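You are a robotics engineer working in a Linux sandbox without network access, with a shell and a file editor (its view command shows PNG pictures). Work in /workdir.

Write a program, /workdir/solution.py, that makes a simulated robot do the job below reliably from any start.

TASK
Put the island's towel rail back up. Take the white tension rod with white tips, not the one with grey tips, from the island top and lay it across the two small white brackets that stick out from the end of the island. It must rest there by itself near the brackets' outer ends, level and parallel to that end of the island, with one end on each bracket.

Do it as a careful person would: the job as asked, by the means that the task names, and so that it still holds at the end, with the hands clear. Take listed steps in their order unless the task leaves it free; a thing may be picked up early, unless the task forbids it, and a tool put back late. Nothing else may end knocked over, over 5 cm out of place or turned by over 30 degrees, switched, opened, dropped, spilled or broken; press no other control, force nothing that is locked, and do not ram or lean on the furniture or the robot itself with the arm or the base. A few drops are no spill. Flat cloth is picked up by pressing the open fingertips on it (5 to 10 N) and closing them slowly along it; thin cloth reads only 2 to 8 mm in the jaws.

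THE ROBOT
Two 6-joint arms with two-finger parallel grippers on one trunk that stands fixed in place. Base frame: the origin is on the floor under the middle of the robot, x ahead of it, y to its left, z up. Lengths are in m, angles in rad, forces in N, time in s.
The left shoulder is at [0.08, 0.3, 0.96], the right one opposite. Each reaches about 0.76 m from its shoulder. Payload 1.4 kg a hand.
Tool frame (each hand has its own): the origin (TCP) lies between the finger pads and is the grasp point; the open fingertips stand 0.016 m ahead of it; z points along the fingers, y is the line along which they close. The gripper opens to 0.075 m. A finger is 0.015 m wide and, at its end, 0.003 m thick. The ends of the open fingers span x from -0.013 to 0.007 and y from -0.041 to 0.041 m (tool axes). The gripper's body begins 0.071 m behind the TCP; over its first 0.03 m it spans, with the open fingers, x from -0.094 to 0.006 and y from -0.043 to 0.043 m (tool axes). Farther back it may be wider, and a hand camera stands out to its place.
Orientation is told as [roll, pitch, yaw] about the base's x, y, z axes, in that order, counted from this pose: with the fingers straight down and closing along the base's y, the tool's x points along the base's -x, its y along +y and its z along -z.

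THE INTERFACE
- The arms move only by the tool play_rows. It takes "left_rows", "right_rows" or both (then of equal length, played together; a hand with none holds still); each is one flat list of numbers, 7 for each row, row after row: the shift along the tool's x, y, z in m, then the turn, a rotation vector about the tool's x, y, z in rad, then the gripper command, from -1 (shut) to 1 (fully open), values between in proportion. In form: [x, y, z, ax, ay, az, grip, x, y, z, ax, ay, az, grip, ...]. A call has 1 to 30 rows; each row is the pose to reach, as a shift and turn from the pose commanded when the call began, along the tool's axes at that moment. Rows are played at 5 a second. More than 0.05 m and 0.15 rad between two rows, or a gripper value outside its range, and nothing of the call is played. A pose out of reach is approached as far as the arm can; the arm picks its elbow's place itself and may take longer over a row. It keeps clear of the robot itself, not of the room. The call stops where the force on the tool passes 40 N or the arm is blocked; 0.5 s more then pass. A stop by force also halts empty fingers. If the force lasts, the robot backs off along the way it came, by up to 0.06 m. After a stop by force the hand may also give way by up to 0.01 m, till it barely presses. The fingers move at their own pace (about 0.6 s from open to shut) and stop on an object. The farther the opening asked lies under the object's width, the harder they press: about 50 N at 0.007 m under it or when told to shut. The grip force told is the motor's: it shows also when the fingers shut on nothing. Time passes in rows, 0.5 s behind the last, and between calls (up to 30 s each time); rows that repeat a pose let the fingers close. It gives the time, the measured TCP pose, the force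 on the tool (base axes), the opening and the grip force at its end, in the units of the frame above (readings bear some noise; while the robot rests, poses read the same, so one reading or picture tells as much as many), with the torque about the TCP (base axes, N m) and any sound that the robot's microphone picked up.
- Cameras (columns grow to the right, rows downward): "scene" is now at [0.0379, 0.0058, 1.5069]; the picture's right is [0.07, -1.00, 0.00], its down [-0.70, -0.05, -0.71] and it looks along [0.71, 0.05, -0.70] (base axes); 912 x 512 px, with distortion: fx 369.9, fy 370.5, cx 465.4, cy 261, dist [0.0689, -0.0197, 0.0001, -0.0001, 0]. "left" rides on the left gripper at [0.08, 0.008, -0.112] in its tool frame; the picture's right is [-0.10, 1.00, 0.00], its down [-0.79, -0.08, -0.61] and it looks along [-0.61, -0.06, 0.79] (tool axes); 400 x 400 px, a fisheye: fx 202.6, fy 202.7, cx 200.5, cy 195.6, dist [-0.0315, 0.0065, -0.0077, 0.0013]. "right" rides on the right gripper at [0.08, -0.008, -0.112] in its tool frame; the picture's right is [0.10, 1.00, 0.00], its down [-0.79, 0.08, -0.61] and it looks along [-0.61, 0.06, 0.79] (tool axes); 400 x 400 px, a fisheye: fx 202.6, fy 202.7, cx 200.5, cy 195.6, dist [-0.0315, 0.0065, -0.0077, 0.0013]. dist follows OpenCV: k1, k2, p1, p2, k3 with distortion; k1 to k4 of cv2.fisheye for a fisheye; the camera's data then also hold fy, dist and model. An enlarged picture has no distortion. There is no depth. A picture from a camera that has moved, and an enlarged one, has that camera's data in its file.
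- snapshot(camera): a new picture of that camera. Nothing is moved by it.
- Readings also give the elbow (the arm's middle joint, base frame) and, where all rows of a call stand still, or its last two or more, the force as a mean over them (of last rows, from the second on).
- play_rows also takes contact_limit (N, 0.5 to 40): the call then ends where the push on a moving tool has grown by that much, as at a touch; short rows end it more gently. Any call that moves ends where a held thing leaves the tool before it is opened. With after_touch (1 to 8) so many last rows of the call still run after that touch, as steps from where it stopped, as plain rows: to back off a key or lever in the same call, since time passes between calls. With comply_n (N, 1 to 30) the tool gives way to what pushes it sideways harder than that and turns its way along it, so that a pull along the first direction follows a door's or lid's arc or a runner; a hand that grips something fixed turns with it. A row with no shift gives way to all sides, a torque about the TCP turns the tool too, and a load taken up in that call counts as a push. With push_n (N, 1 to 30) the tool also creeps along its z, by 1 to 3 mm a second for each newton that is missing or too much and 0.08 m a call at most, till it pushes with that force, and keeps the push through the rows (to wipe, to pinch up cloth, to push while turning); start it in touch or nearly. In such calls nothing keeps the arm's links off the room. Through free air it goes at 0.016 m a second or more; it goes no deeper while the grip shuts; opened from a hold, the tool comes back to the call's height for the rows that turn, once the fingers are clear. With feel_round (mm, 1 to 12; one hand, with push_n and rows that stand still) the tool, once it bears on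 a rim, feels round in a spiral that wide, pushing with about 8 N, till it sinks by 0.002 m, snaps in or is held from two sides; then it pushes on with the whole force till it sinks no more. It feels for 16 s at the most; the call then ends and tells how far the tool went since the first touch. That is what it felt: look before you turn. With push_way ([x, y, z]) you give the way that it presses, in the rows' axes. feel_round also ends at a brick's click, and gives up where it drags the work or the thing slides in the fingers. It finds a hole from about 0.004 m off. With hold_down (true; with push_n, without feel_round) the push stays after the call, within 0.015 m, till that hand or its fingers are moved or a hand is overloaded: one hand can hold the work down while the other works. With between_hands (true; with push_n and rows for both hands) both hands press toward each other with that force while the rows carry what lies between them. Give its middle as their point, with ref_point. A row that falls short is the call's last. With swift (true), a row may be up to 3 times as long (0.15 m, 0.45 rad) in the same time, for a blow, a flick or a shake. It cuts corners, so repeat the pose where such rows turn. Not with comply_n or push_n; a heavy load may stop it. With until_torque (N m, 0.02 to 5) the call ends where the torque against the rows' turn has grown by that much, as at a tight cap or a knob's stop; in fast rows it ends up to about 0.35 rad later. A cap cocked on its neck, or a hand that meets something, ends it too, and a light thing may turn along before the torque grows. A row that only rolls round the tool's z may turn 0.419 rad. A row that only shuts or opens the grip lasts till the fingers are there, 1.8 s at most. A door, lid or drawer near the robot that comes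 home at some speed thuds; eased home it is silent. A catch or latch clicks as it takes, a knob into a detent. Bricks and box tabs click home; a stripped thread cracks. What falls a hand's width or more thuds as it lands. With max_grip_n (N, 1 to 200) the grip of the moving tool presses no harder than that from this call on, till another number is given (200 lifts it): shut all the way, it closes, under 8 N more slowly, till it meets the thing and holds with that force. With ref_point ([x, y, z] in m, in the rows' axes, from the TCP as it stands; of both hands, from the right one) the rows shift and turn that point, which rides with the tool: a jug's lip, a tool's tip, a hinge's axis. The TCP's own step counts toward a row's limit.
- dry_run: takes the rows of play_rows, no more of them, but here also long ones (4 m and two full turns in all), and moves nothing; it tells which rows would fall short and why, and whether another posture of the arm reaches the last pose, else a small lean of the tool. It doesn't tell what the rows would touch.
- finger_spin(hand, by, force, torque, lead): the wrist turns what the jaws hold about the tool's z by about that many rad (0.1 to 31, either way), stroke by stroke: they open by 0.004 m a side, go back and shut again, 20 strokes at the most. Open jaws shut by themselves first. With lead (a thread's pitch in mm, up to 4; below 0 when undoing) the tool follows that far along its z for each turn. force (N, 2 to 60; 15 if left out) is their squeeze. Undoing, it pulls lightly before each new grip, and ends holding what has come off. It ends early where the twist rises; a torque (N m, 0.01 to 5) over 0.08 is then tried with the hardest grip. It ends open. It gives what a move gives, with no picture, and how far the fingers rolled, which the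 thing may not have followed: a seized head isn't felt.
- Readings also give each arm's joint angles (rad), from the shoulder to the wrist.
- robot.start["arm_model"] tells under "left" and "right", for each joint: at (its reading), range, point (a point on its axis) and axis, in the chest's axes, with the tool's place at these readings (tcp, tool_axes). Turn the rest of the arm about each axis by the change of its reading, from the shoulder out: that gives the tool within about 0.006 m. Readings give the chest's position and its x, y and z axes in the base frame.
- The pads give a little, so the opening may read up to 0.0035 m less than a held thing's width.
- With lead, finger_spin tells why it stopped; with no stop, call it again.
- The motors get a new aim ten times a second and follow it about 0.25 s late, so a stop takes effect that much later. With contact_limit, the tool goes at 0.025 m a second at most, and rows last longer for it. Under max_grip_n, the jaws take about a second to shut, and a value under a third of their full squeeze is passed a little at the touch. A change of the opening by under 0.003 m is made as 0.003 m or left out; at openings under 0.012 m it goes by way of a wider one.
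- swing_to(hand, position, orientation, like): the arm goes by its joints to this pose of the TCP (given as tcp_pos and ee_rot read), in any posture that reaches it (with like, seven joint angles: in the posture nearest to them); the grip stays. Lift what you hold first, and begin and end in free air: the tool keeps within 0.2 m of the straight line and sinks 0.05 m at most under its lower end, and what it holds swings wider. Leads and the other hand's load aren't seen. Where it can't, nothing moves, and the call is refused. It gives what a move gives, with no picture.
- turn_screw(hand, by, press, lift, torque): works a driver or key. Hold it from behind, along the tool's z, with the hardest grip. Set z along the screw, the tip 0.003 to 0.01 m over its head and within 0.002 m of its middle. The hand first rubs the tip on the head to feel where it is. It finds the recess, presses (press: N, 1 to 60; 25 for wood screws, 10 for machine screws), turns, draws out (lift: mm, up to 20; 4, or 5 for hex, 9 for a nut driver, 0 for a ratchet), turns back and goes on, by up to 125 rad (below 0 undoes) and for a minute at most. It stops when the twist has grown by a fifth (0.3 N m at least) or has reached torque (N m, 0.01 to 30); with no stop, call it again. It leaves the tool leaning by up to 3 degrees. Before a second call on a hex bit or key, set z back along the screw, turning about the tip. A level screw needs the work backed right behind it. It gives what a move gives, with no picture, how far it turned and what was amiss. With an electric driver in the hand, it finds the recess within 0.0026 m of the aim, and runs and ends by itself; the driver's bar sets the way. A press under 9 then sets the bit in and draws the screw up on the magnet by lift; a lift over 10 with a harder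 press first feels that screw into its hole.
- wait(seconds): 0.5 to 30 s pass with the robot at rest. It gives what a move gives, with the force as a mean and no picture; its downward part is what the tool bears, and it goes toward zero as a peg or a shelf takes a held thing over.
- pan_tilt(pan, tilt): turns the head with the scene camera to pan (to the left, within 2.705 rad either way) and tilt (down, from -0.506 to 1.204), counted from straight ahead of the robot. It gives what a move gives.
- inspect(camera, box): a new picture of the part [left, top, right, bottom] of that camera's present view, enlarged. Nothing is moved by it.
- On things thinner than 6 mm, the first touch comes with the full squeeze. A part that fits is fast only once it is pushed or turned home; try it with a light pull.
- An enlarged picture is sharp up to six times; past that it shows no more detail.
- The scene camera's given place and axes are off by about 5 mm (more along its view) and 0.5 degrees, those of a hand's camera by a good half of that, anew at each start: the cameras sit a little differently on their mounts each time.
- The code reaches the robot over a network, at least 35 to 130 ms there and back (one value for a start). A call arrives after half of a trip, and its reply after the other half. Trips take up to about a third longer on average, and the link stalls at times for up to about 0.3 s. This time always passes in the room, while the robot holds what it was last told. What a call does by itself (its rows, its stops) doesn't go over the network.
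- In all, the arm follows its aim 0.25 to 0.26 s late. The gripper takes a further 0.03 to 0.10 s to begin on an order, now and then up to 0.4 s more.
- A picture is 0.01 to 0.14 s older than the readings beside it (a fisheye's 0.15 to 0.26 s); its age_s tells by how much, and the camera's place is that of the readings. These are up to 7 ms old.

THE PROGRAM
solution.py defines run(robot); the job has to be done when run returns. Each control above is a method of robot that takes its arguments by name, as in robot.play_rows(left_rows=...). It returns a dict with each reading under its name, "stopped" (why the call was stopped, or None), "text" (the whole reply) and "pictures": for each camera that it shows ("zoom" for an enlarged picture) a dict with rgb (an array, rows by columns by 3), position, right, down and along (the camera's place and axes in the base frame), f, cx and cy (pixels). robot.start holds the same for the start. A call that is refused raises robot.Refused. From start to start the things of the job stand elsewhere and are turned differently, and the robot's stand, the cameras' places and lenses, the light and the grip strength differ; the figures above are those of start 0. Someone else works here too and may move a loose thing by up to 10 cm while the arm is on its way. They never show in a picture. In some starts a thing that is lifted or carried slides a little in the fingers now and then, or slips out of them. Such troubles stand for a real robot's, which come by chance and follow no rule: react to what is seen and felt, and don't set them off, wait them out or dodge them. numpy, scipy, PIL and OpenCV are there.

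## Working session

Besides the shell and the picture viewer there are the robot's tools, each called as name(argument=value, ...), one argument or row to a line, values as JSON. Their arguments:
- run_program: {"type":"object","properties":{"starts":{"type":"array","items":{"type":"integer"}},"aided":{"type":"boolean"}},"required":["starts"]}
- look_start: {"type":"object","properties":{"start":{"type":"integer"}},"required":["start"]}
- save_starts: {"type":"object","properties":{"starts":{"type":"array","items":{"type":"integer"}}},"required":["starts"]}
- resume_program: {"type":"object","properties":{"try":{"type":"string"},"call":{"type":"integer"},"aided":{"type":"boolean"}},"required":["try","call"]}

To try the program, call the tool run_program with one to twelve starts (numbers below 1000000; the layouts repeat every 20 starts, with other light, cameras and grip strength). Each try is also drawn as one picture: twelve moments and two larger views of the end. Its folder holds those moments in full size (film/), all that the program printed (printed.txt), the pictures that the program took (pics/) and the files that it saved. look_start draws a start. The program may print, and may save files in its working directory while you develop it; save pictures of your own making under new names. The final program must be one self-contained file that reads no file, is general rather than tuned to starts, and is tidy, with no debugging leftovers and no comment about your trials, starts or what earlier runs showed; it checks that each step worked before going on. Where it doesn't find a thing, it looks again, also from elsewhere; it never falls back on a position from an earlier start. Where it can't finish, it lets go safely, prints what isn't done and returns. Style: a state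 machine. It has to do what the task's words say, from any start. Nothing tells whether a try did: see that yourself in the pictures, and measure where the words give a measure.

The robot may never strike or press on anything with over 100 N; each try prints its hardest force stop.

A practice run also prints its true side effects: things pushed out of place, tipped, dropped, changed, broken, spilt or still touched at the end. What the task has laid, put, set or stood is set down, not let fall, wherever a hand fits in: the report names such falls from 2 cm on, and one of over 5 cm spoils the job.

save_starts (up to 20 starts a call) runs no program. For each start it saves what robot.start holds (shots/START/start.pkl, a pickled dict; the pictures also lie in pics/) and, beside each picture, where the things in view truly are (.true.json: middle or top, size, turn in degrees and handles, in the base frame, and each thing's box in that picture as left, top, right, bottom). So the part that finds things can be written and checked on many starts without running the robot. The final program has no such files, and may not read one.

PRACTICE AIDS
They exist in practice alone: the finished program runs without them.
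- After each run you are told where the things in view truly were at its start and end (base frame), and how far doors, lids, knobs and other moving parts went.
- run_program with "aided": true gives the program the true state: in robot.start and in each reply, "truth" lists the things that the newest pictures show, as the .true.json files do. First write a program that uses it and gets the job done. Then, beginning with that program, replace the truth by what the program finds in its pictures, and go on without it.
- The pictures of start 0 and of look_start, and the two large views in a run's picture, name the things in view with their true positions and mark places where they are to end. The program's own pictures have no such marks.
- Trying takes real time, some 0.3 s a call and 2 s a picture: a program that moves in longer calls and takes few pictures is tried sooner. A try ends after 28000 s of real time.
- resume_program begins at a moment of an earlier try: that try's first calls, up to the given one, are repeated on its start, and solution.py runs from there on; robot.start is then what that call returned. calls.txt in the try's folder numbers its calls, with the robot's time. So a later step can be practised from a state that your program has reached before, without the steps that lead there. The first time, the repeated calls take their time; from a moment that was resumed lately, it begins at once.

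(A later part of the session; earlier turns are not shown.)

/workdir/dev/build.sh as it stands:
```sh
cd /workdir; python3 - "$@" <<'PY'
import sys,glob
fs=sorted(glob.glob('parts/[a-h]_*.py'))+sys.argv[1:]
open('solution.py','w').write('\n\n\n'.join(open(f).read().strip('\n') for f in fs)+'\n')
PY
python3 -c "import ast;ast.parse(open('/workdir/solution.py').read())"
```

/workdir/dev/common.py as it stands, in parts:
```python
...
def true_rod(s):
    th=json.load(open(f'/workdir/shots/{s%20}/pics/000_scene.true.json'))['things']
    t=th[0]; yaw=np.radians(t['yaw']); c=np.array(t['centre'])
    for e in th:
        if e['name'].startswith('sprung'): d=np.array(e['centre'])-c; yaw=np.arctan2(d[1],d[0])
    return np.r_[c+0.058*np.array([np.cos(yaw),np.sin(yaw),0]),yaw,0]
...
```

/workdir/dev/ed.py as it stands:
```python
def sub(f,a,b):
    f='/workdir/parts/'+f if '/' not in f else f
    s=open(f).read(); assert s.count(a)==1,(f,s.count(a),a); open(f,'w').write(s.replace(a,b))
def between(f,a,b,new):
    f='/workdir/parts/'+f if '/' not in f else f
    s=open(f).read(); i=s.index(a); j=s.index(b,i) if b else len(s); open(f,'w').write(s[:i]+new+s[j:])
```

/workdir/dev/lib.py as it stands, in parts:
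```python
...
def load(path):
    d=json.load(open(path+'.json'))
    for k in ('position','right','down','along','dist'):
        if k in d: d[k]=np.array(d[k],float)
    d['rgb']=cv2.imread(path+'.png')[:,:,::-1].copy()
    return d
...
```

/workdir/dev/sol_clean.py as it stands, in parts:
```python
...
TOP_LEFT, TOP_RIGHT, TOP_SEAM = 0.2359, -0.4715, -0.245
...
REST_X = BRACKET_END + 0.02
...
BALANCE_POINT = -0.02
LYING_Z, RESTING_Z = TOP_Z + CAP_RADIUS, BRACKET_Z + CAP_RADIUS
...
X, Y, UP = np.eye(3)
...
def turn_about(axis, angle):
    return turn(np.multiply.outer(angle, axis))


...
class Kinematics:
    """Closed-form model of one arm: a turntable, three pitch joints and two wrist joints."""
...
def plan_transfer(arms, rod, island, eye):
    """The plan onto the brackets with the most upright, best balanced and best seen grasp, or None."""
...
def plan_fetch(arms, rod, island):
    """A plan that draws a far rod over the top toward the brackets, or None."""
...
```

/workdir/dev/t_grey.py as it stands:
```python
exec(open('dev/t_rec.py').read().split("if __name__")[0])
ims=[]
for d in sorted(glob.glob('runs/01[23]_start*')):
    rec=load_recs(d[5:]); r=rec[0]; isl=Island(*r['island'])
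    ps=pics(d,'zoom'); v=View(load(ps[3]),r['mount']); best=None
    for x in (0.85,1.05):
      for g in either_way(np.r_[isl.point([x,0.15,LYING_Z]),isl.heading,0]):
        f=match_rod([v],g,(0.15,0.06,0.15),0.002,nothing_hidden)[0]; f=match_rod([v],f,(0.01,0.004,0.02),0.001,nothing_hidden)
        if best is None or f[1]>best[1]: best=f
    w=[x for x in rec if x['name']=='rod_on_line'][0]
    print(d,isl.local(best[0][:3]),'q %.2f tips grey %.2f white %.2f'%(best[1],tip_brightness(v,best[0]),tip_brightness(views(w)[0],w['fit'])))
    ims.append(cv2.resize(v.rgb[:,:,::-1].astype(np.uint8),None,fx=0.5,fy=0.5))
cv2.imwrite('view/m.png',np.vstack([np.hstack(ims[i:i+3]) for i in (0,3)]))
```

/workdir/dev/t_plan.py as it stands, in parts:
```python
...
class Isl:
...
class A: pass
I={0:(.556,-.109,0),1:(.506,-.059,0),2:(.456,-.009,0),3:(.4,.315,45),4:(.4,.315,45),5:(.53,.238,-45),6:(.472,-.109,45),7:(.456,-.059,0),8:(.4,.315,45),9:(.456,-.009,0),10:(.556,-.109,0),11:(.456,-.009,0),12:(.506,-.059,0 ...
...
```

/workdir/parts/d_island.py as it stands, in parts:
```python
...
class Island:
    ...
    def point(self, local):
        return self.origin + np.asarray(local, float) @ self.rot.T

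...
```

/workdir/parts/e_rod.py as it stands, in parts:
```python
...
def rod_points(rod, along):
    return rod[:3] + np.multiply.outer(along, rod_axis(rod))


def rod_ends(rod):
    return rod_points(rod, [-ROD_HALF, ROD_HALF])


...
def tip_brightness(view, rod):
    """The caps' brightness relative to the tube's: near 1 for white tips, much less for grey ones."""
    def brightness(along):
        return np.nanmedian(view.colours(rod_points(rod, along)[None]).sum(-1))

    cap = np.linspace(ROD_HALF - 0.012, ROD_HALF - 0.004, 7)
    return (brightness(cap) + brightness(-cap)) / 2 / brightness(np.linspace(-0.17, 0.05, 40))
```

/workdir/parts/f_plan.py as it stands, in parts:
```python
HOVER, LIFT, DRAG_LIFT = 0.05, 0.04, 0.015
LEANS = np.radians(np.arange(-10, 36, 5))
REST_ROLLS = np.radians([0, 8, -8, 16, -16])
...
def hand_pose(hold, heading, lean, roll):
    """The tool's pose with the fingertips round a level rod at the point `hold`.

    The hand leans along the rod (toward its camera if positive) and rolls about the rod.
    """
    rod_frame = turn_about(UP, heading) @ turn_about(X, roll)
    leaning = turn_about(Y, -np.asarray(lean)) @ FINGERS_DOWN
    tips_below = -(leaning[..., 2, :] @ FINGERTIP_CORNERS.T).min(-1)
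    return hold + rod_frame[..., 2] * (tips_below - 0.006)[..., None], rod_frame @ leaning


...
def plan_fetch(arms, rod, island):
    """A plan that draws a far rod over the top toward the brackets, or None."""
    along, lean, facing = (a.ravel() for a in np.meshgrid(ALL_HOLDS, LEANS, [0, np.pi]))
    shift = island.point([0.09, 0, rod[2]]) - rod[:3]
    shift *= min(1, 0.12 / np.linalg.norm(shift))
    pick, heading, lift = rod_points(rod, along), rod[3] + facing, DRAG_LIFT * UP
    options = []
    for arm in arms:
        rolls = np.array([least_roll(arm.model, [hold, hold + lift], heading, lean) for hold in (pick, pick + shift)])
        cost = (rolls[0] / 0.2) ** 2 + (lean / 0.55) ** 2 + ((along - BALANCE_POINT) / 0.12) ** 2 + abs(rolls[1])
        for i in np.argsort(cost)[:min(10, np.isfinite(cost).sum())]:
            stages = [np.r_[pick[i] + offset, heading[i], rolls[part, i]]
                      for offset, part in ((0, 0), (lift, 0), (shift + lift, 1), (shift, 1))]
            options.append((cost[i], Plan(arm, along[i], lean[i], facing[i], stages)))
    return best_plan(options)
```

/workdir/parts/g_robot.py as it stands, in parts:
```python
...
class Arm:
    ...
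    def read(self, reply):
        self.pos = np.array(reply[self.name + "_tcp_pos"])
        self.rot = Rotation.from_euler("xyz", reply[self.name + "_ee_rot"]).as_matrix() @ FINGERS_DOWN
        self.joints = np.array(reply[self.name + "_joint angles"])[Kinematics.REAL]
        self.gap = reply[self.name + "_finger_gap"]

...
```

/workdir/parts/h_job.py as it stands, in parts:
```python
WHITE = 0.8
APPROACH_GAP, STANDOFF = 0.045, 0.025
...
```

View /workdir/view/m.png

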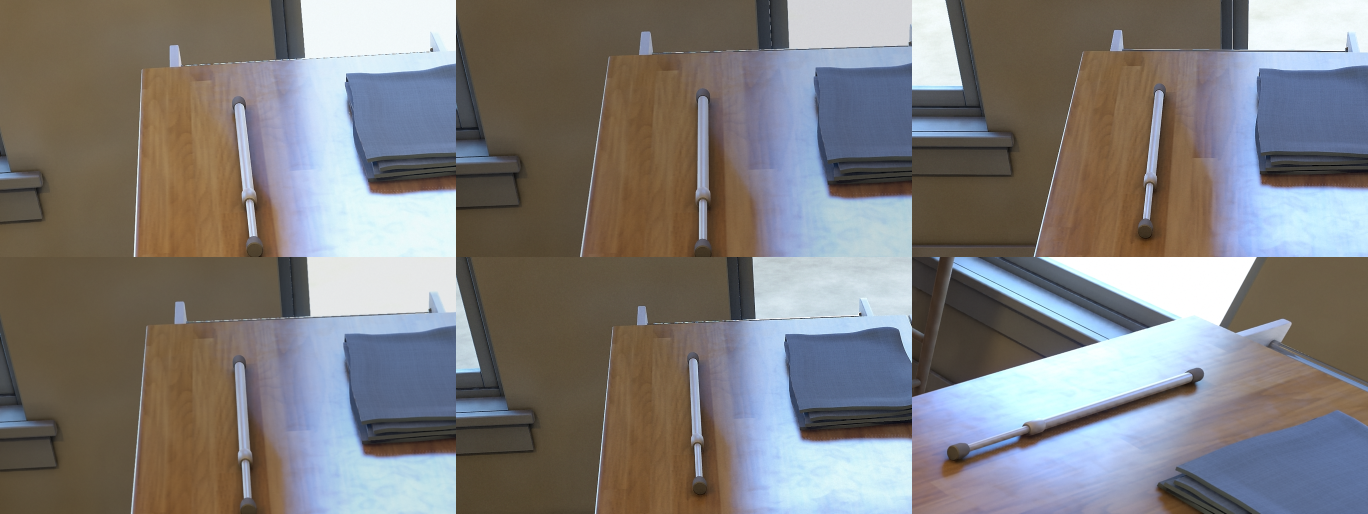

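```bash
cd /workdir && cat > /tmp/e.py <<'EOF'
exec(open('/workdir/dev/ed.py').read())
sub('e_rod.py','''"""The caps' brightness relative to the tube's: near 1 for white tips, much less for grey ones."""''','''"""The brighter cap's brightness relative to the tube's: near 1 for white tips, much less for grey ones."""''')
sub('e_rod.py','(brightness(cap) + brightness(-cap)) / 2 / brightness','np.fmax(brightness(cap), brightness(-cap)) / brightness')
EOF
python3 /tmp/e.py; bash dev/build.sh dev/spy.py; python3 dev/t_grey.py | awk '{printf "%s/%s ", $(NF-2), $NF}'; echo; cat > dev/t_moved.py <<'EOF'
exec(open('dev/t_plan.py').read().split("if __name__")[0])
from multiprocessing import Pool
exec(sys.argv[1] if len(sys.argv)>1 else '')
def job(s):
    d=pickle.load(open(f'shots/{s}/start.pkl','rb')); arms=[]
    for h in ('left','right'):
        a=A(); a.name=h; a.model=Kinematics(d['arm_model'][h],np.array(d['chest position'])); arms.append(a)
    eye=d['pictures']['scene']['position']; isl=Isl(*I[s]); out=[]; rng=np.random.default_rng(s)
    for k in range(13):
        rod=true_rod(s); rod[2]=LYING_Z
        if k: a=k*np.pi/6; rod[:2]+=0.1*np.array([np.cos(a),np.sin(a)]); rod[3]+=rng.uniform(-.3,.3)
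        loc=(rod_points(rod,BALANCE_POINT)-isl.o)@isl.rot
        if loc[0]<0.01 or loc[1]>TOP_LEFT-0.01: out.append('  .  '); continue
        for f in range(4):
            p=plan_transfer(arms,rod,isl,eye)
            if p: out.append('%s%s%3.0f'%(f or ' ',p.arm.name[0],np.degrees(p.lean))); break
            p=plan_fetch(arms,rod,isl)
            if p is None: out.append(' XXX '); break
            rod=p.rod(p.rest)
        else: out.append(' ??? ')
    return f'{s:2d} '+' '.join(out)
with Pool(2) as p: print('\n'.join(p.map(job,range(20))))
EOF
python3 dev/t_moved.py; python3 dev/t_moved.py "LEANS=np.radians(np.arange(0,36,5))"
```

```text
0.95/1.04 0.53/1.03 0.96/1.02 0.72/1.02 0.96/1.03 1.37/1.03 0.93/1.00 0.95/1.04 0.95/1.04 0.95/1.01 0.98/0.96 0.95/1.00 0.96/0.99 0.90/1.02 0.94/1.00 1.01/1.03 0.94/0.86 0.53/1.00 0.97/1.00 0.93/1.01 
 0  r 35 2r 35 1r 35  r 35   .     .     .     .     .    r-10  ???   ???  1r 35
 1  l 35  l 35  l 35  l 30  l 30   .     .     .    l 35  l 35 1l 35 1r 35  ??? 
 2  l 35 1l 35  l 35   .    l 25  l 20  l 20  l 25  l 35  l 35 1l 35 1l 35 1l 35
 3  l 20  l 30  l 15  l 20  l 10  l 10  l 20  l 20  l 20  l 20  l 20  l 20  l 20
 4  l 20  l 25 1l 20  l 35  l  5  l 10  l 10  l 10  l 15  l 20  l 25  l 35 1l 20
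 5  l 25  l 35  l 25  l 10  l 10  l 10  l 10  l 10  l 30  l 30  l-10  l 35  l 30
 6  l 30  l 35  l 25  l 30  l 30  l 30  l 30  l 30  l 30  l 35  l 35  l 35  l 35
 7  r-10  l 35  l 35  l 30  l 25   .     .     .    r 20  r  5  r-10  r 35 1r-10
 8  l 20  l 20  l 25  l 20  l 20  l 20  l 20  l 20  l 20  l 20  l 20  l 20  l 20
 9  r 35 1r 35  r 35  r 35  r 25  r 25  r 20  r 20  r 20  r 25  r 35  r 35 1r 35
10  r 35 1r 35 1r 35  r 35  r 35   .     .     .    r 25  r 35  r 35 1r 35 1r 35
11  r 30  r 35  r 35  r 35  r 25  r 20   .    r 15  r 15  r 20  r 35  r 35  r 35
12  r 35 1r 35  r 35  r 35  r 30   .     .     .    r 20  r 30  r 35  r 35  r 35
13  l 35  l 35  l 35  l 25  l 30  l 30  l 30  l 30  l 35  l 35  l 35  l 35  l 35
14  l 30 1l 35 1l 30  l 35  l 30  l 30  l 25  l 30  l 25 1l 30 1l 30 1l 30 1l 35
15  r 35 1l 35  l 35  l 35  r 35  r 35  r 35  r 35  r 35  r 35  r 35  r 35 1l 35
16  r 35  r 35  r 35  r 35  r 25  r 15  r 10  r 10  r-10  r 25  r 30  r 35  r 35
17 1r 35 2r 35 1r 35 1r 35  r 35  r 35  r 30  r 30  r 35  r 35 1r 35 2r 35 2r 35
18  l 35 1l 35  l 35  l 35  l 25  l 25  l 25  l 25  l 35  r 35 1l 35 1l 35 1l 35
19  r 25  r 35  r 35  r 35  r 25   .     .     .    r 20  r 20  r 35  r 35  r 35
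 0  r 35 2r 35 1r 35  r 35   .     .     .     .     .    r 35  ???   ???  1r 35
 1  l 35  l 35  l 35  l 30  l 30   .     .     .    l 35  l 35 1l 35 1r 35  ??? 
 2  l 35 1l 35  l 35   .    l 25  l 20  l 20  l 25  l 35  l 35 1l 35 1l 35 1l 35
 3  l 20  l 30  l 15  l 20  l 10  l 10  l 20  l 20  l 20  l 20  l 20  l 20  l 20
 4  l 20  l 25 1l 20  l 35  l  5  l 10  l 10  l 10  l 15  l 20  l 25  l 35 1l 20
 5  l 25  l 35  l 25  l 10  l 10  l 10  l 10  l 10  l 30  l 30  l 30  l 35  l 30
 6  l 30  l 35  l 25  l 30  l 30  l 30  l 30  l 30  l 30  l 35  l 35  l 35  l 35
 7  l 35  l 35  l 35  l 30  l 25   .     .     .    r 20  r  5  r 30  r 35 1r 30
 8  l 20  l 20  l 25  l 20  l 20  l 20  l 20  l 20  l 20  l 20  l 20  l 20  l 20
 9  r 35 1r 35  r 35  r 35  r 25  r 25  r 20  r 20  r 20  r 25  r 35  r 35 1r 35
10  r 35 1r 35 1r 35  r 35  r 35   .     .     .    r 25  r 35  r 35 1r 35 1r 35
11  r 30  r 35  r 35  r 35  r 25  r 20   .    r 15  r 15  r 20  r 35  r 35  r 35
12  r 35 1r 35  r 35  r 35  r 30   .     .     .    r 20  r 30  r 35  r 35  r 35
13  l 35  l 35  l 35  l 25  l 30  l 30  l 30  l 30  l 35  l 35  l 35  l 35  l 35
14  l 30 1l 35 1l 30  l 35  l 30  l 30  l 25  l 30  l 25 1l 30 1l 30 1l 30 1l 35
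15  r 35 1l 35  l 35  l 35  r 35  r 35  r 35  r 35  r 35  r 35  r 35  r 35 1l 35
16  r 35  r 35  r 35  r 35  r 25  r 15  r 10  r 10  r 25  r 25  r 30  r 35  r 35
17 1r 35 2r 35 1r 35 1r 35  r 35  r 35  r 30  r 30  r 35  r 35 1r 35 2r 35 2r 35
18  l 35 1l 35  l 35  l 35  l 25  l 25  l 25  l 25  l 35  r 35 1l 35 1l 35 1l 35
19  r 25  r 35  r 35  r 35  r 25   .     .     .    r 20  r 20  r 35  r 35  r 35
```

```bash
cd /workdir && cat > /tmp/e.py <<'EOF'
exec(open('/workdir/dev/ed.py').read())
sub('e_rod.py',"The brighter cap's","The darker cap's")
sub('e_rod.py','np.fmax(brightness(cap)','np.fmin(brightness(cap)')
sub('h_job.py','WHITE = 0.8','WHITE = 0.7')
sub('f_plan.py','np.arange(-10, 36, 5)','np.arange(0, 36, 5)')
sub('f_plan.py','shift = island.point([0.09, 0, rod[2]]) - rod[:3]','shift = island.point([0.05, 0, rod[2]]) - rod_points(rod, BALANCE_POINT)')
sub('f_plan.py','''The hand leans along the rod (toward its camera if positive) and rolls''','''The hand leans along the rod, toward its camera, and rolls''')
EOF
python3 /tmp/e.py; bash dev/build.sh dev/spy.py; python3 dev/t_grey.py | awk '{printf "%s/%s ", $(NF-2), $NF}'; echo; python3 dev/t_moved.py
```

```text
0.31/1.01 0.50/1.02 0.27/1.00 0.52/0.99 0.29/1.00 0.47/0.99 0.33/0.96 0.29/1.02 0.30/1.00 0.30/0.99 0.31/0.93 0.32/0.99 0.29/0.97 0.30/0.97 0.30/0.96 0.35/0.97 0.29/0.85 0.52/0.99 0.29/0.95 0.28/0.97 
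 0  r 35 1r 35 1r 35  r 35   .     .     .     .     .    r 35 1r 20 1r 30 1r 35
 1  l 35  l 35  l 35  l 30  l 30   .     .     .    l 35  l 35 1l 35 1l 35 1l 35
 2  l 35 1l 35  l 35   .    l 25  l 20  l 20  l 25  l 35  l 35 1l 35 1l 35 1l 35
 3  l 20  l 30  l 15  l 20  l 10  l 10  l 20  l 20  l 20  l 20  l 20  l 20  l 20
 4  l 20  l 25 1l 20  l 35  l  5  l 10  l 10  l 10  l 15  l 20  l 25  l 35 1l 20
 5  l 25  l 35  l 25  l 10  l 10  l 10  l 10  l 10  l 30  l 30  l 30  l 35  l 30
 6  l 30  l 35  l 25  l 30  l 30  l 30  l 30  l 30  l 30  l 35  l 35  l 35  l 35
 7  l 35  l 35  l 35  l 30  l 25   .     .     .    r 20  r  5  r 30  r 35 1r 30
 8  l 20  l 20  l 25  l 20  l 20  l 20  l 20  l 20  l 20  l 20  l 20  l 20  l 20
 9  r 35 1r 35  r 35  r 35  r 25  r 25  r 20  r 20  r 20  r 25  r 35  r 35 1r 35
10  r 35 1r 35 1r 30  r 35  r 35   .     .     .    r 25  r 35  r 35 1r 35 1r 35
11  r 30  r 35  r 35  r 35  r 25  r 20   .    r 15  r 15  r 20  r 35  r 35  r 35
12  r 35 1r 30  r 35  r 35  r 30   .     .     .    r 20  r 30  r 35  r 35  r 35
13  l 35  l 35  l 35  l 25  l 30  l 30  l 30  l 30  l 35  l 35  l 35  l 35  l 35
14  l 30 1l 30 1l 30  l 35  l 30  l 30  l 25  l 30  l 25 1l 30 1l 30 1l 30 1l 35
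15  r 35 1l 35  l 35  l 35  r 35  r 35  r 35  r 35  r 35  r 35  r 35  r 35 1l 35
16  r 35  r 35  r 35  r 35  r 25  r 15  r 10  r 10  r 25  r 25  r 30  r 35  r 35
17 1r 30 2r 30 1r 35 1r 30  r 35  r 35  r 30  r 30  r 35  r 35 1r 35 1r 35 2r 30
18  l 35 1l 35  l 35  l 35  l 25  l 25  l 25  l 25  l 35  r 35 1l 35 1l 35 1l 35
19  r 25  r 35  r 35  r 35  r 25   .     .     .    r 20  r 20  r 35  r 35  r 35
```

run_program(
  starts=[15,25,5,14,17,28,45,55,47,54,57,40],
  aided=true,
)

```text
start 15: the program ran to its end; ended at 76 s after 66 calls; force stops 0; side effects: none; picture: runs/014_start15/film.png
truly, at the start (base frame, m): white-tipped tension rod middle [0.56, -0.041, 0.93], turned 1.0 degrees
truly, at the end (base frame, m): white-tipped tension rod middle [0.436, 0.176, 0.885], turned 45.0 degrees
truly, parts that move: sprung end of the white-tipped tension rod slides from 0 (shut) to 50 (open) mm: -0 at the start, -0 to -0 on the way, -0 at the end
  plan left brackets=True along -0.10 lean 35 rolls -12 8 blind 0.56
The rod rests on both brackets, near their outer ends.

start 25: the program ran to its end; ended at 75 s after 64 calls; force stops 0; side effects: none; picture: runs/014_start25/film.png
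truly, at the start (base frame, m): white-tipped tension rod middle [0.466, 0.008, 0.93], turned -1.0 degrees; sprung end of the white-tipped tension rod middle [0.655, 0.005, 0.93], slid to -0.0 (shut 0.0, open 0.05)
truly, at the end (base frame, m): white-tipped tension rod middle [0.437, 0.252, 0.885], turned 45.0 degrees
truly, parts that move: sprung end of the white-tipped tension rod slides from 0 (shut) to 50 (open) mm: -0 at the start, -0 to -0 on the way, -0 at the end
  plan left brackets=True along -0.02 lean 25 rolls -12 8 blind 0.50
The rod rests on both brackets, near their outer ends.

start 5: the program ran to its end; ended at 81 s after 65 calls; force stops 0; side effects: none; picture: runs/014_start5/film.png
truly, at the start (base frame, m): white-tipped tension rod middle [0.466, 0.008, 0.93], turned -1.0 degrees; sprung end of the white-tipped tension rod middle [0.655, 0.005, 0.93], slid to -0.0 (shut 0.0, open 0.05)
truly, at the end (base frame, m): white-tipped tension rod middle [0.436, 0.253, 0.885], turned 45.0 degrees
truly, parts that move: sprung end of the white-tipped tension rod slides from 0 (shut) to 50 (open) mm: -0 at the start, -0 to -0 on the way, -0 at the end
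  plan left brackets=True along -0.02 lean 25 rolls -10 8 blind 0.50
The rod rests on both brackets, near their outer ends.

start 14: the program ran to its end; ended at 97 s after 78 calls; force stops 0; side effects: none; picture: runs/014_start14/film.png
truly, at the start (base frame, m): white-tipped tension rod middle [0.697, 0.353, 0.93], turned -120.0 degrees; sprung end of the white-tipped tension rod middle [0.604, 0.19, 0.93], slid to -0.0 (shut 0.0, open 0.05)
truly, at the end (base frame, m): white-tipped tension rod middle [0.427, 0.265, 0.885], turned 135.0 degrees; sprung end of the white-tipped tension rod middle [0.294, 0.398, 0.885], slid to -0.0 (shut 0.0, open 0.05)
truly, parts that move: sprung end of the white-tipped tension rod slides from 0 (shut) to 50 (open) mm: -0 at the start, -0 to -0 on the way, -0 at the end; right island drawer slides from 0 (shut) to 300 (open) mm: 0 at the start, 0 to 0 on the way, 0 at the end
  plan left brackets=True along 0.04 lean 35 rolls -22 0 blind 0.17
the rod isn't in its place yet; next: ALIGN
The rod rests on both brackets, near their outer ends.

start 17: the program ran to its end; ended at 130 s after 102 calls; force stops 0; side effects: none; picture: runs/014_start17/film.png
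truly, at the start (base frame, m): white-tipped tension rod middle [0.722, -0.114, 0.93], turned -175.0 degrees; sprung end of the white-tipped tension rod middle [0.535, -0.13, 0.93], slid to -0.0 (shut 0.0, open 0.05)
truly, at the end (base frame, m): white-tipped tension rod middle [0.433, -0.004, 0.885], turned -90.0 degrees
truly, parts that move: sprung end of the white-tipped tension rod slides from 0 (shut) to 50 (open) mm: -0 at the start, -0 to -0 on the way, -0 at the end; right island drawer slides from 0 (shut) to 300 (open) mm: 0 at the start, 0 to 0 on the way, 0 at the end
  plan right brackets=False along 0.11 lean 25 rolls 5 0 blind 0.61
  plan right brackets=True along 0.02 lean 35 rolls 0 0 blind 0.17
the rod isn't in its place yet; next: ALIGN
The rod rests on both brackets, near their outer ends.

start 28: the program ran to its end; ended at 69 s after 59 calls; force stops 0; side effects: none; picture: runs/014_start28/film.png
truly, at the start (base frame, m): white-tipped tension rod middle [0.428, 0.506, 0.929], turned -45.0 degrees; right island drawer middle [0.573, 0.6, 0.784], slid to 0.0 (shut 0.0, open 0.3)
truly, at the end (base frame, m): white-tipped tension rod middle [0.315, 0.309, 0.885], turned -46.0 degrees
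truly, parts that move: right island drawer slides from 0 (shut) to 300 (open) mm: 0 at the start, 0 to 0 on the way, 0 at the end; sprung end of the white-tipped tension rod slides from 0 (shut) to 50 (open) mm: -0 at the start, -0 to -0 on the way, -0 at the end
  plan left brackets=True along -0.02 lean 15 rolls 2 0 blind 0.11
The rod rests on both brackets, near their outer ends.

start 45: the program ran to its end; ended at 80 s after 64 calls; force stops 0; side effects: none; picture: runs/014_start45/film.png
truly, at the start (base frame, m): white-tipped tension rod middle [0.466, 0.008, 0.93], turned -1.0 degrees; sprung end of the white-tipped tension rod middle [0.655, 0.005, 0.93], slid to -0.0 (shut 0.0, open 0.05)
truly, at the end (base frame, m): white-tipped tension rod middle [0.439, 0.251, 0.885], turned 45.0 degrees
truly, parts that move: sprung end of the white-tipped tension rod slides from 0 (shut) to 50 (open) mm: -0 at the start, -0 to -0 on the way, -0 at the end
  plan left brackets=True along -0.02 lean 25 rolls -12 8 blind 0.50
The rod rests on both brackets, near their outer ends.

start 55: the program ran to its end; ended at 75 s after 65 calls; force stops 0; side effects: none; picture: runs/014_start55/film.png
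truly, at the start (base frame, m): white-tipped tension rod middle [0.56, -0.041, 0.93], turned 1.0 degrees
truly, at the end (base frame, m): white-tipped tension rod middle [0.432, 0.189, 0.885], turned 45.0 degrees
truly, parts that move: sprung end of the white-tipped tension rod slides from 0 (shut) to 50 (open) mm: -0 at the start, -0 to -0 on the way, -0 at the end
  plan right brackets=True along -0.10 lean 35 rolls 0 8 blind 0.22
The rod rests on both brackets, near their outer ends.

start 47: the program ran to its end; ended at 78 s after 64 calls; force stops 0; side effects: none; picture: runs/014_start47/film.png
truly, at the start (base frame, m): white-tipped tension rod middle [0.544, -0.055, 0.93], turned 94.0 degrees; sprung end of the white-tipped tension rod middle [0.531, 0.132, 0.93], slid to -0.0 (shut 0.0, open 0.05)
truly, at the end (base frame, m): white-tipped tension rod middle [0.385, -0.119, 0.885], turned 91.0 degrees
truly, parts that move: sprung end of the white-tipped tension rod slides from 0 (shut) to 50 (open) mm: -0 at the start, -0 to -0 on the way, -0 at the end; right island drawer slides from 0 (shut) to 300 (open) mm: 0 at the start, 0 to 0 on the way, 0 at the end
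  plan left brackets=True along 0.02 lean 30 rolls 15 0 blind 0.11
The rod rests on both brackets, near their outer ends.

start 54: the program ran to its end; ended at 96 s after 77 calls; force stops 0; side effects: none; picture: runs/014_start54/film.png
truly, at the start (base frame, m): white-tipped tension rod middle [0.697, 0.353, 0.93], turned -120.0 degrees; sprung end of the white-tipped tension rod middle [0.604, 0.19, 0.93], slid to -0.0 (shut 0.0, open 0.05)
truly, at the end (base frame, m): white-tipped tension rod middle [0.427, 0.261, 0.885], turned 135.0 degrees; sprung end of the white-tipped tension rod middle [0.295, 0.395, 0.885], slid to -0.0 (shut 0.0, open 0.05)
truly, parts that move: sprung end of the white-tipped tension rod slides from 0 (shut) to 50 (open) mm: -0 at the start, -0 to -0 on the way, -0 at the end; right island drawer slides from 0 (shut) to 300 (open) mm: 0 at the start, 0 to 0 on the way, 0 at the end
  plan left brackets=True along 0.04 lean 35 rolls -22 0 blind 0.17
the rod isn't in its place yet; next: ALIGN
The rod rests on both brackets, near their outer ends.

start 57: the program ran to its end; ended at 120 s after 89 calls; force stops 0; side effects: none; picture: runs/014_start57/film.png
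truly, at the start (base frame, m): white-tipped tension rod middle [0.722, -0.114, 0.93], turned -175.0 degrees; sprung end of the white-tipped tension rod middle [0.535, -0.13, 0.93], slid to -0.0 (shut 0.0, open 0.05)
truly, at the end (base frame, m): white-tipped tension rod middle [0.429, -0.002, 0.885], turned -89.0 degrees
truly, parts that move: sprung end of the white-tipped tension rod slides from 0 (shut) to 50 (open) mm: -0 at the start, -0 to -0 on the way, -0 at the end; right island drawer slides from 0 (shut) to 300 (open) mm: 0 at the start, 0 to 0 on the way, 0 at the end
  plan right brackets=False along 0.11 lean 25 rolls 5 0 blind 0.61
  plan right brackets=True along 0.02 lean 35 rolls 0 0 blind 0.17
The rod rests on both brackets, near their outer ends.

start 40: the program ran to its end; ended at 82 s after 66 calls; force stops 0; side effects: none; picture: runs/014_start40/film.png
truly, at the start (base frame, m): white-tipped tension rod middle [0.588, -0.046, 0.93], turned 81.0 degrees; sprung end of the white-tipped tension rod middle [0.618, 0.14, 0.93], slid to -0.0 (shut 0.0, open 0.05)
truly, at the end (base frame, m): white-tipped tension rod middle [0.481, -0.165, 0.885], turned 90.0 degrees
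truly, parts that move: sprung end of the white-tipped tension rod slides from 0 (shut) to 50 (open) mm: -0 at the start, -0 to -0 on the way, -0 at the end; right island drawer slides from 0 (shut) to 300 (open) mm: 0 at the start, 0 to 0 on the way, 0 at the end
  plan right brackets=True along -0.08 lean 35 rolls -20 0 blind 0.22
The rod rests on both brackets, near their outer ends.
```

```bash
cd /workdir && cat > dev/final.py <<'EOF'
exec(open('dev/t_plan.py').read().split("if __name__")[0])
import re
for pre in sys.argv[1:]:
  for d in sorted(glob.glob(f'runs/{pre}_start*'),key=lambda d:int(d.split('start')[1])):
    s=int(d.split('start')[1]); isl=Isl(*I[s%20]); rec=pickle.load(open(d+'/rec.pkl','rb')); r=rec[-1]
    e=(rod_ends(r['true'])-isl.o)@isl.rot; own=(rod_ends(r['fit'])-np.r_[r['island'][:2],0])@turn_about(UP,r['island'][2])
    F=max(np.linalg.norm([float(x) for x in m.split(',')]) for m in re.findall(r'F \[(.*?)\]',open(d+'/trace.txt').read()))
    qs=[x['q'] for x in rec if x['name']=='locate_rod' and np.linalg.norm(x['true'][:3]-x['fit'][:3])<0.03]; qh=[x['q'] for x in rec if x['name']=='hand']
    print(d[5:].ljust(14),'true x %5.1f %5.1f y %5.1f z %.0f'%(*(e[:,0]-REST_X)*1e3,e[:,1].mean()*1e3,r['true'][2]*1e3),'| own x %5.1f %5.1f y %5.1f'%(*(own[:,0]-REST_X)*1e3,own[:,1].mean()*1e3),'| maxF %.0f minq %.2f hand %.2f'%(F,min(qs),min(qh)))
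EOF
python3 dev/final.py 012 013 014; python3 dev/slides.py 014
```

```text
012_start20    true x   3.5   3.5 y  -0.3 z 885 | own x   5.4   1.8 y  -1.3 | maxF 9 minq 0.43 hand 0.78
012_start21    true x   6.5   6.5 y  -1.3 z 885 | own x   6.1   5.0 y  -1.9 | maxF 12 minq 0.33 hand 0.84
012_start22    true x   3.5   3.5 y  -3.3 z 885 | own x   3.2   3.1 y  -3.6 | maxF 13 minq 0.32 hand 0.83
012_start23    true x   3.1   3.1 y  -2.7 z 885 | own x   1.7   2.2 y  -4.2 | maxF 9 minq 0.46 hand 0.80
012_start24    true x   5.9   5.9 y   1.6 z 885 | own x   4.9   4.2 y  -0.0 | maxF 12 minq 0.32 hand 0.78
012_start25    true x -14.7   3.3 y -21.8 z 924 | own x   0.0   0.7 y   0.6 | maxF 14 minq 0.18 hand 0.47
012_start26    true x  -2.6  -2.6 y   0.2 z 885 | own x  -3.0  -0.4 y  -3.1 | maxF 15 minq 0.50 hand 0.79
012_start27    true x  -0.5  -0.5 y  -2.3 z 885 | own x   1.9  -2.0 y  -3.6 | maxF 12 minq 0.42 hand 0.72
012_start28    true x   5.9   5.9 y  -1.3 z 885 | own x   3.2   6.0 y  -2.3 | maxF 11 minq 0.43 hand 0.79
012_start29    true x   2.5   2.5 y   1.3 z 885 | own x   1.8   3.2 y   0.9 | maxF 12 minq 0.44 hand 0.53
013_start30    true x   1.5   1.5 y  -1.7 z 885 | own x  -0.5   1.4 y  -2.0 | maxF 15 minq 0.47 hand 0.82
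013_start31    true x   3.5   3.5 y   1.3 z 885 | own x   2.5   2.4 y   1.4 | maxF 10 minq 0.46 hand 0.85
013_start32    true x   6.5   6.5 y   0.3 z 885 | own x   5.5   7.2 y   0.0 | maxF 13 minq 0.48 hand 0.79
013_start33    true x  -1.9  -1.9 y  -0.5 z 885 | own x  -0.2  -2.5 y  -3.2 | maxF 9 minq 0.37 hand 0.69
013_start34    true x   7.2   5.7 y   0.5 z 885 | own x   3.5   5.1 y  -0.7 | maxF 15 minq 0.37 hand 0.58
013_start35    true x  -3.3  -3.3 y  -0.9 z 885 | own x  -3.3  -1.6 y   1.9 | maxF 12 minq 0.47 hand 0.71
013_start36    true x   1.0   8.0 y   0.7 z 885 | own x   6.8   0.9 y  -0.3 | maxF 11 minq 0.43 hand 0.53
013_start37    true x   5.5   5.5 y  -1.7 z 885 | own x   4.3   4.8 y  -2.4 | maxF 15 minq 0.30 hand 0.50
013_start38    true x   0.5   0.5 y  -0.7 z 885 | own x   0.2   0.5 y  -1.0 | maxF 14 minq 0.43 hand 0.72
013_start39    true x   3.5   3.5 y   0.3 z 885 | own x   3.1   1.5 y  -0.0 | maxF 8 minq 0.27 hand 0.60
014_start5     true x  -2.6  -2.6 y  -0.2 z 885 | own x  -0.9  -2.9 y   2.4 | maxF 9 minq 0.67 hand 1.13
014_start14    true x   8.7   8.7 y   1.3 z 885 | own x   6.7   6.7 y  -1.0 | maxF 16 minq 0.73 hand 1.02
014_start15    true x   1.7   1.7 y  -4.4 z 885 | own x   4.5   0.5 y  -2.2 | maxF 13 minq 0.52 hand 1.06
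014_start17    true x   1.5   1.5 y  -0.7 z 885 | own x   1.1  -0.9 y  -0.8 | maxF 14 minq 0.76 hand 0.65
014_start25    true x  -1.2  -1.2 y  -0.2 z 885 | own x  -0.1  -2.9 y   2.4 | maxF 12 minq 0.68 hand 1.13
014_start28    true x  12.7   5.7 y   0.2 z 885 | own x  11.3   6.1 y  -1.4 | maxF 10 minq 0.77 hand 1.28
014_start40    true x  -0.5  -0.5 y  -0.3 z 885 | own x  -1.7  -0.9 y  -0.6 | maxF 9 minq 0.78 hand 1.28
014_start45    true x   1.0   1.0 y   0.5 z 885 | own x   1.9  -0.1 y   3.4 | maxF 13 minq 0.67 hand 1.13
014_start47    true x   6.0  -1.0 y  -4.3 z 885 | own x   4.5   0.5 y  -4.8 | maxF 15 minq 0.87 hand 1.21
014_start54    true x   4.8   7.8 y  -1.6 z 885 | own x   3.1   5.1 y  -3.0 | maxF 9 minq 0.72 hand 1.03
014_start55    true x -10.4 -10.4 y   2.0 z 885 | own x  -9.9  -9.9 y   3.4 | maxF 11 minq 0.63 hand 1.29
014_start57    true x  -5.0   2.0 y   1.3 z 885 | own x  -6.3   0.5 y   1.2 | maxF 14 minq 0.74 hand 0.70
014_start5 slide n38 CARRY [ 4.5 -0.8  0.8 -1.5] ax [ 0.3 -0.4  0.5] gap 0.0108
     1st align d [-3.5  3.5] h 0.002 zerr -3 sl 0.001 q0.86
014_start14 slide n40 CARRY [-1.2 -1.8 -4.4 -1.5] ax [2.6 0.7 3.7] gap 0.0109
     1st align d [ 2.7 -3.9] h 0.030 zerr -4 sl 0.048 q0.79
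014_start15 1st align d [19.1 -6.4] h -0.037 zerr -3 sl -0.008 q0.56
014_start17 slide n33 CARRY [18.9 -2.9 -8.6 -3.1] ax [ 1.3 -0.9  2.8] gap 0.007
     slide n62 CARRY [-7.6  1.4  0.3  1.5] ax [-0.3  0.6 -0.6] gap 0.011
     slide n63 CARRY [16.1 -2.8 31.8 -4.3] ax [ 3.  -0.3  4.4] gap 0.011
     slide n64 CARRY [ -7.1  -1.9 -22.9  -1.4] ax [-0.7  1.7 -1.2] gap 0.011
     1st align d [2.2 4.6] h -0.037 zerr -6 sl 0.032 q0.88
014_start25 slide n38 CARRY [ 4.3 -1.2  0.7 -2.5] ax [ 0.2 -0.2  0.4] gap 0.0108
     1st align d [ 0.5 -4.5] h -0.008 zerr -4 sl 0.001 q0.92
014_start28 1st align d [ 1.3 -3.8] h 0.000 zerr -1 sl -0.014 q0.77
014_start40 1st align d [ 4.2 -3.8] h -0.015 zerr -4 sl -0.004 q0.78
014_start45 slide n36 CARRY [ 5.3 -1.1  0.4 -2. ] ax [-0.  -0.2 -0.1] gap 0.0108
     1st align d [ 1.5 -5. ] h 0.005 zerr -2 sl 0.003 q0.92
014_start47 1st align d [4.8 6.8] h 0.003 zerr -1 sl -0.015 q0.92
014_start54 slide n39 CARRY [-1.4 -2.  -4.5 -1.9] ax [2.5 0.4 3.5] gap 0.0109
     1st align d [-11.2  11.4] h 0.030 zerr -2 sl 0.044 q0.79
014_start55 slide n36 CARRY [ 6.5  1.  -2.2  0.7] ax [1.  0.1 1.4] gap 0.0109
     1st align d [-5.  -9.5] h 0.010 zerr 0 sl -0.002 q0.91
014_start57 slide n33 CARRY [19.3 -3.  -8.6 -3.6] ax [ 1.1 -0.9  2.5] gap 0.0069
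     slide n62 CARRY [-6.5  1.2 -0.2  1.4] ax [-0.3 -0.1 -0.4] gap 0.0108
     slide n63 CARRY [14.  -3.1 32.2 -4.5] ax [ 3.1 -0.4  4.6] gap 0.0108
     slide n64 CARRY [ -7.   -2.1 -24.2  -1.6] ax [-0.7  1.2 -1.2] gap 0.0108
     1st align d [ 3.2 -2.6] h -0.032 zerr -7 sl 0.031 q0.87
```

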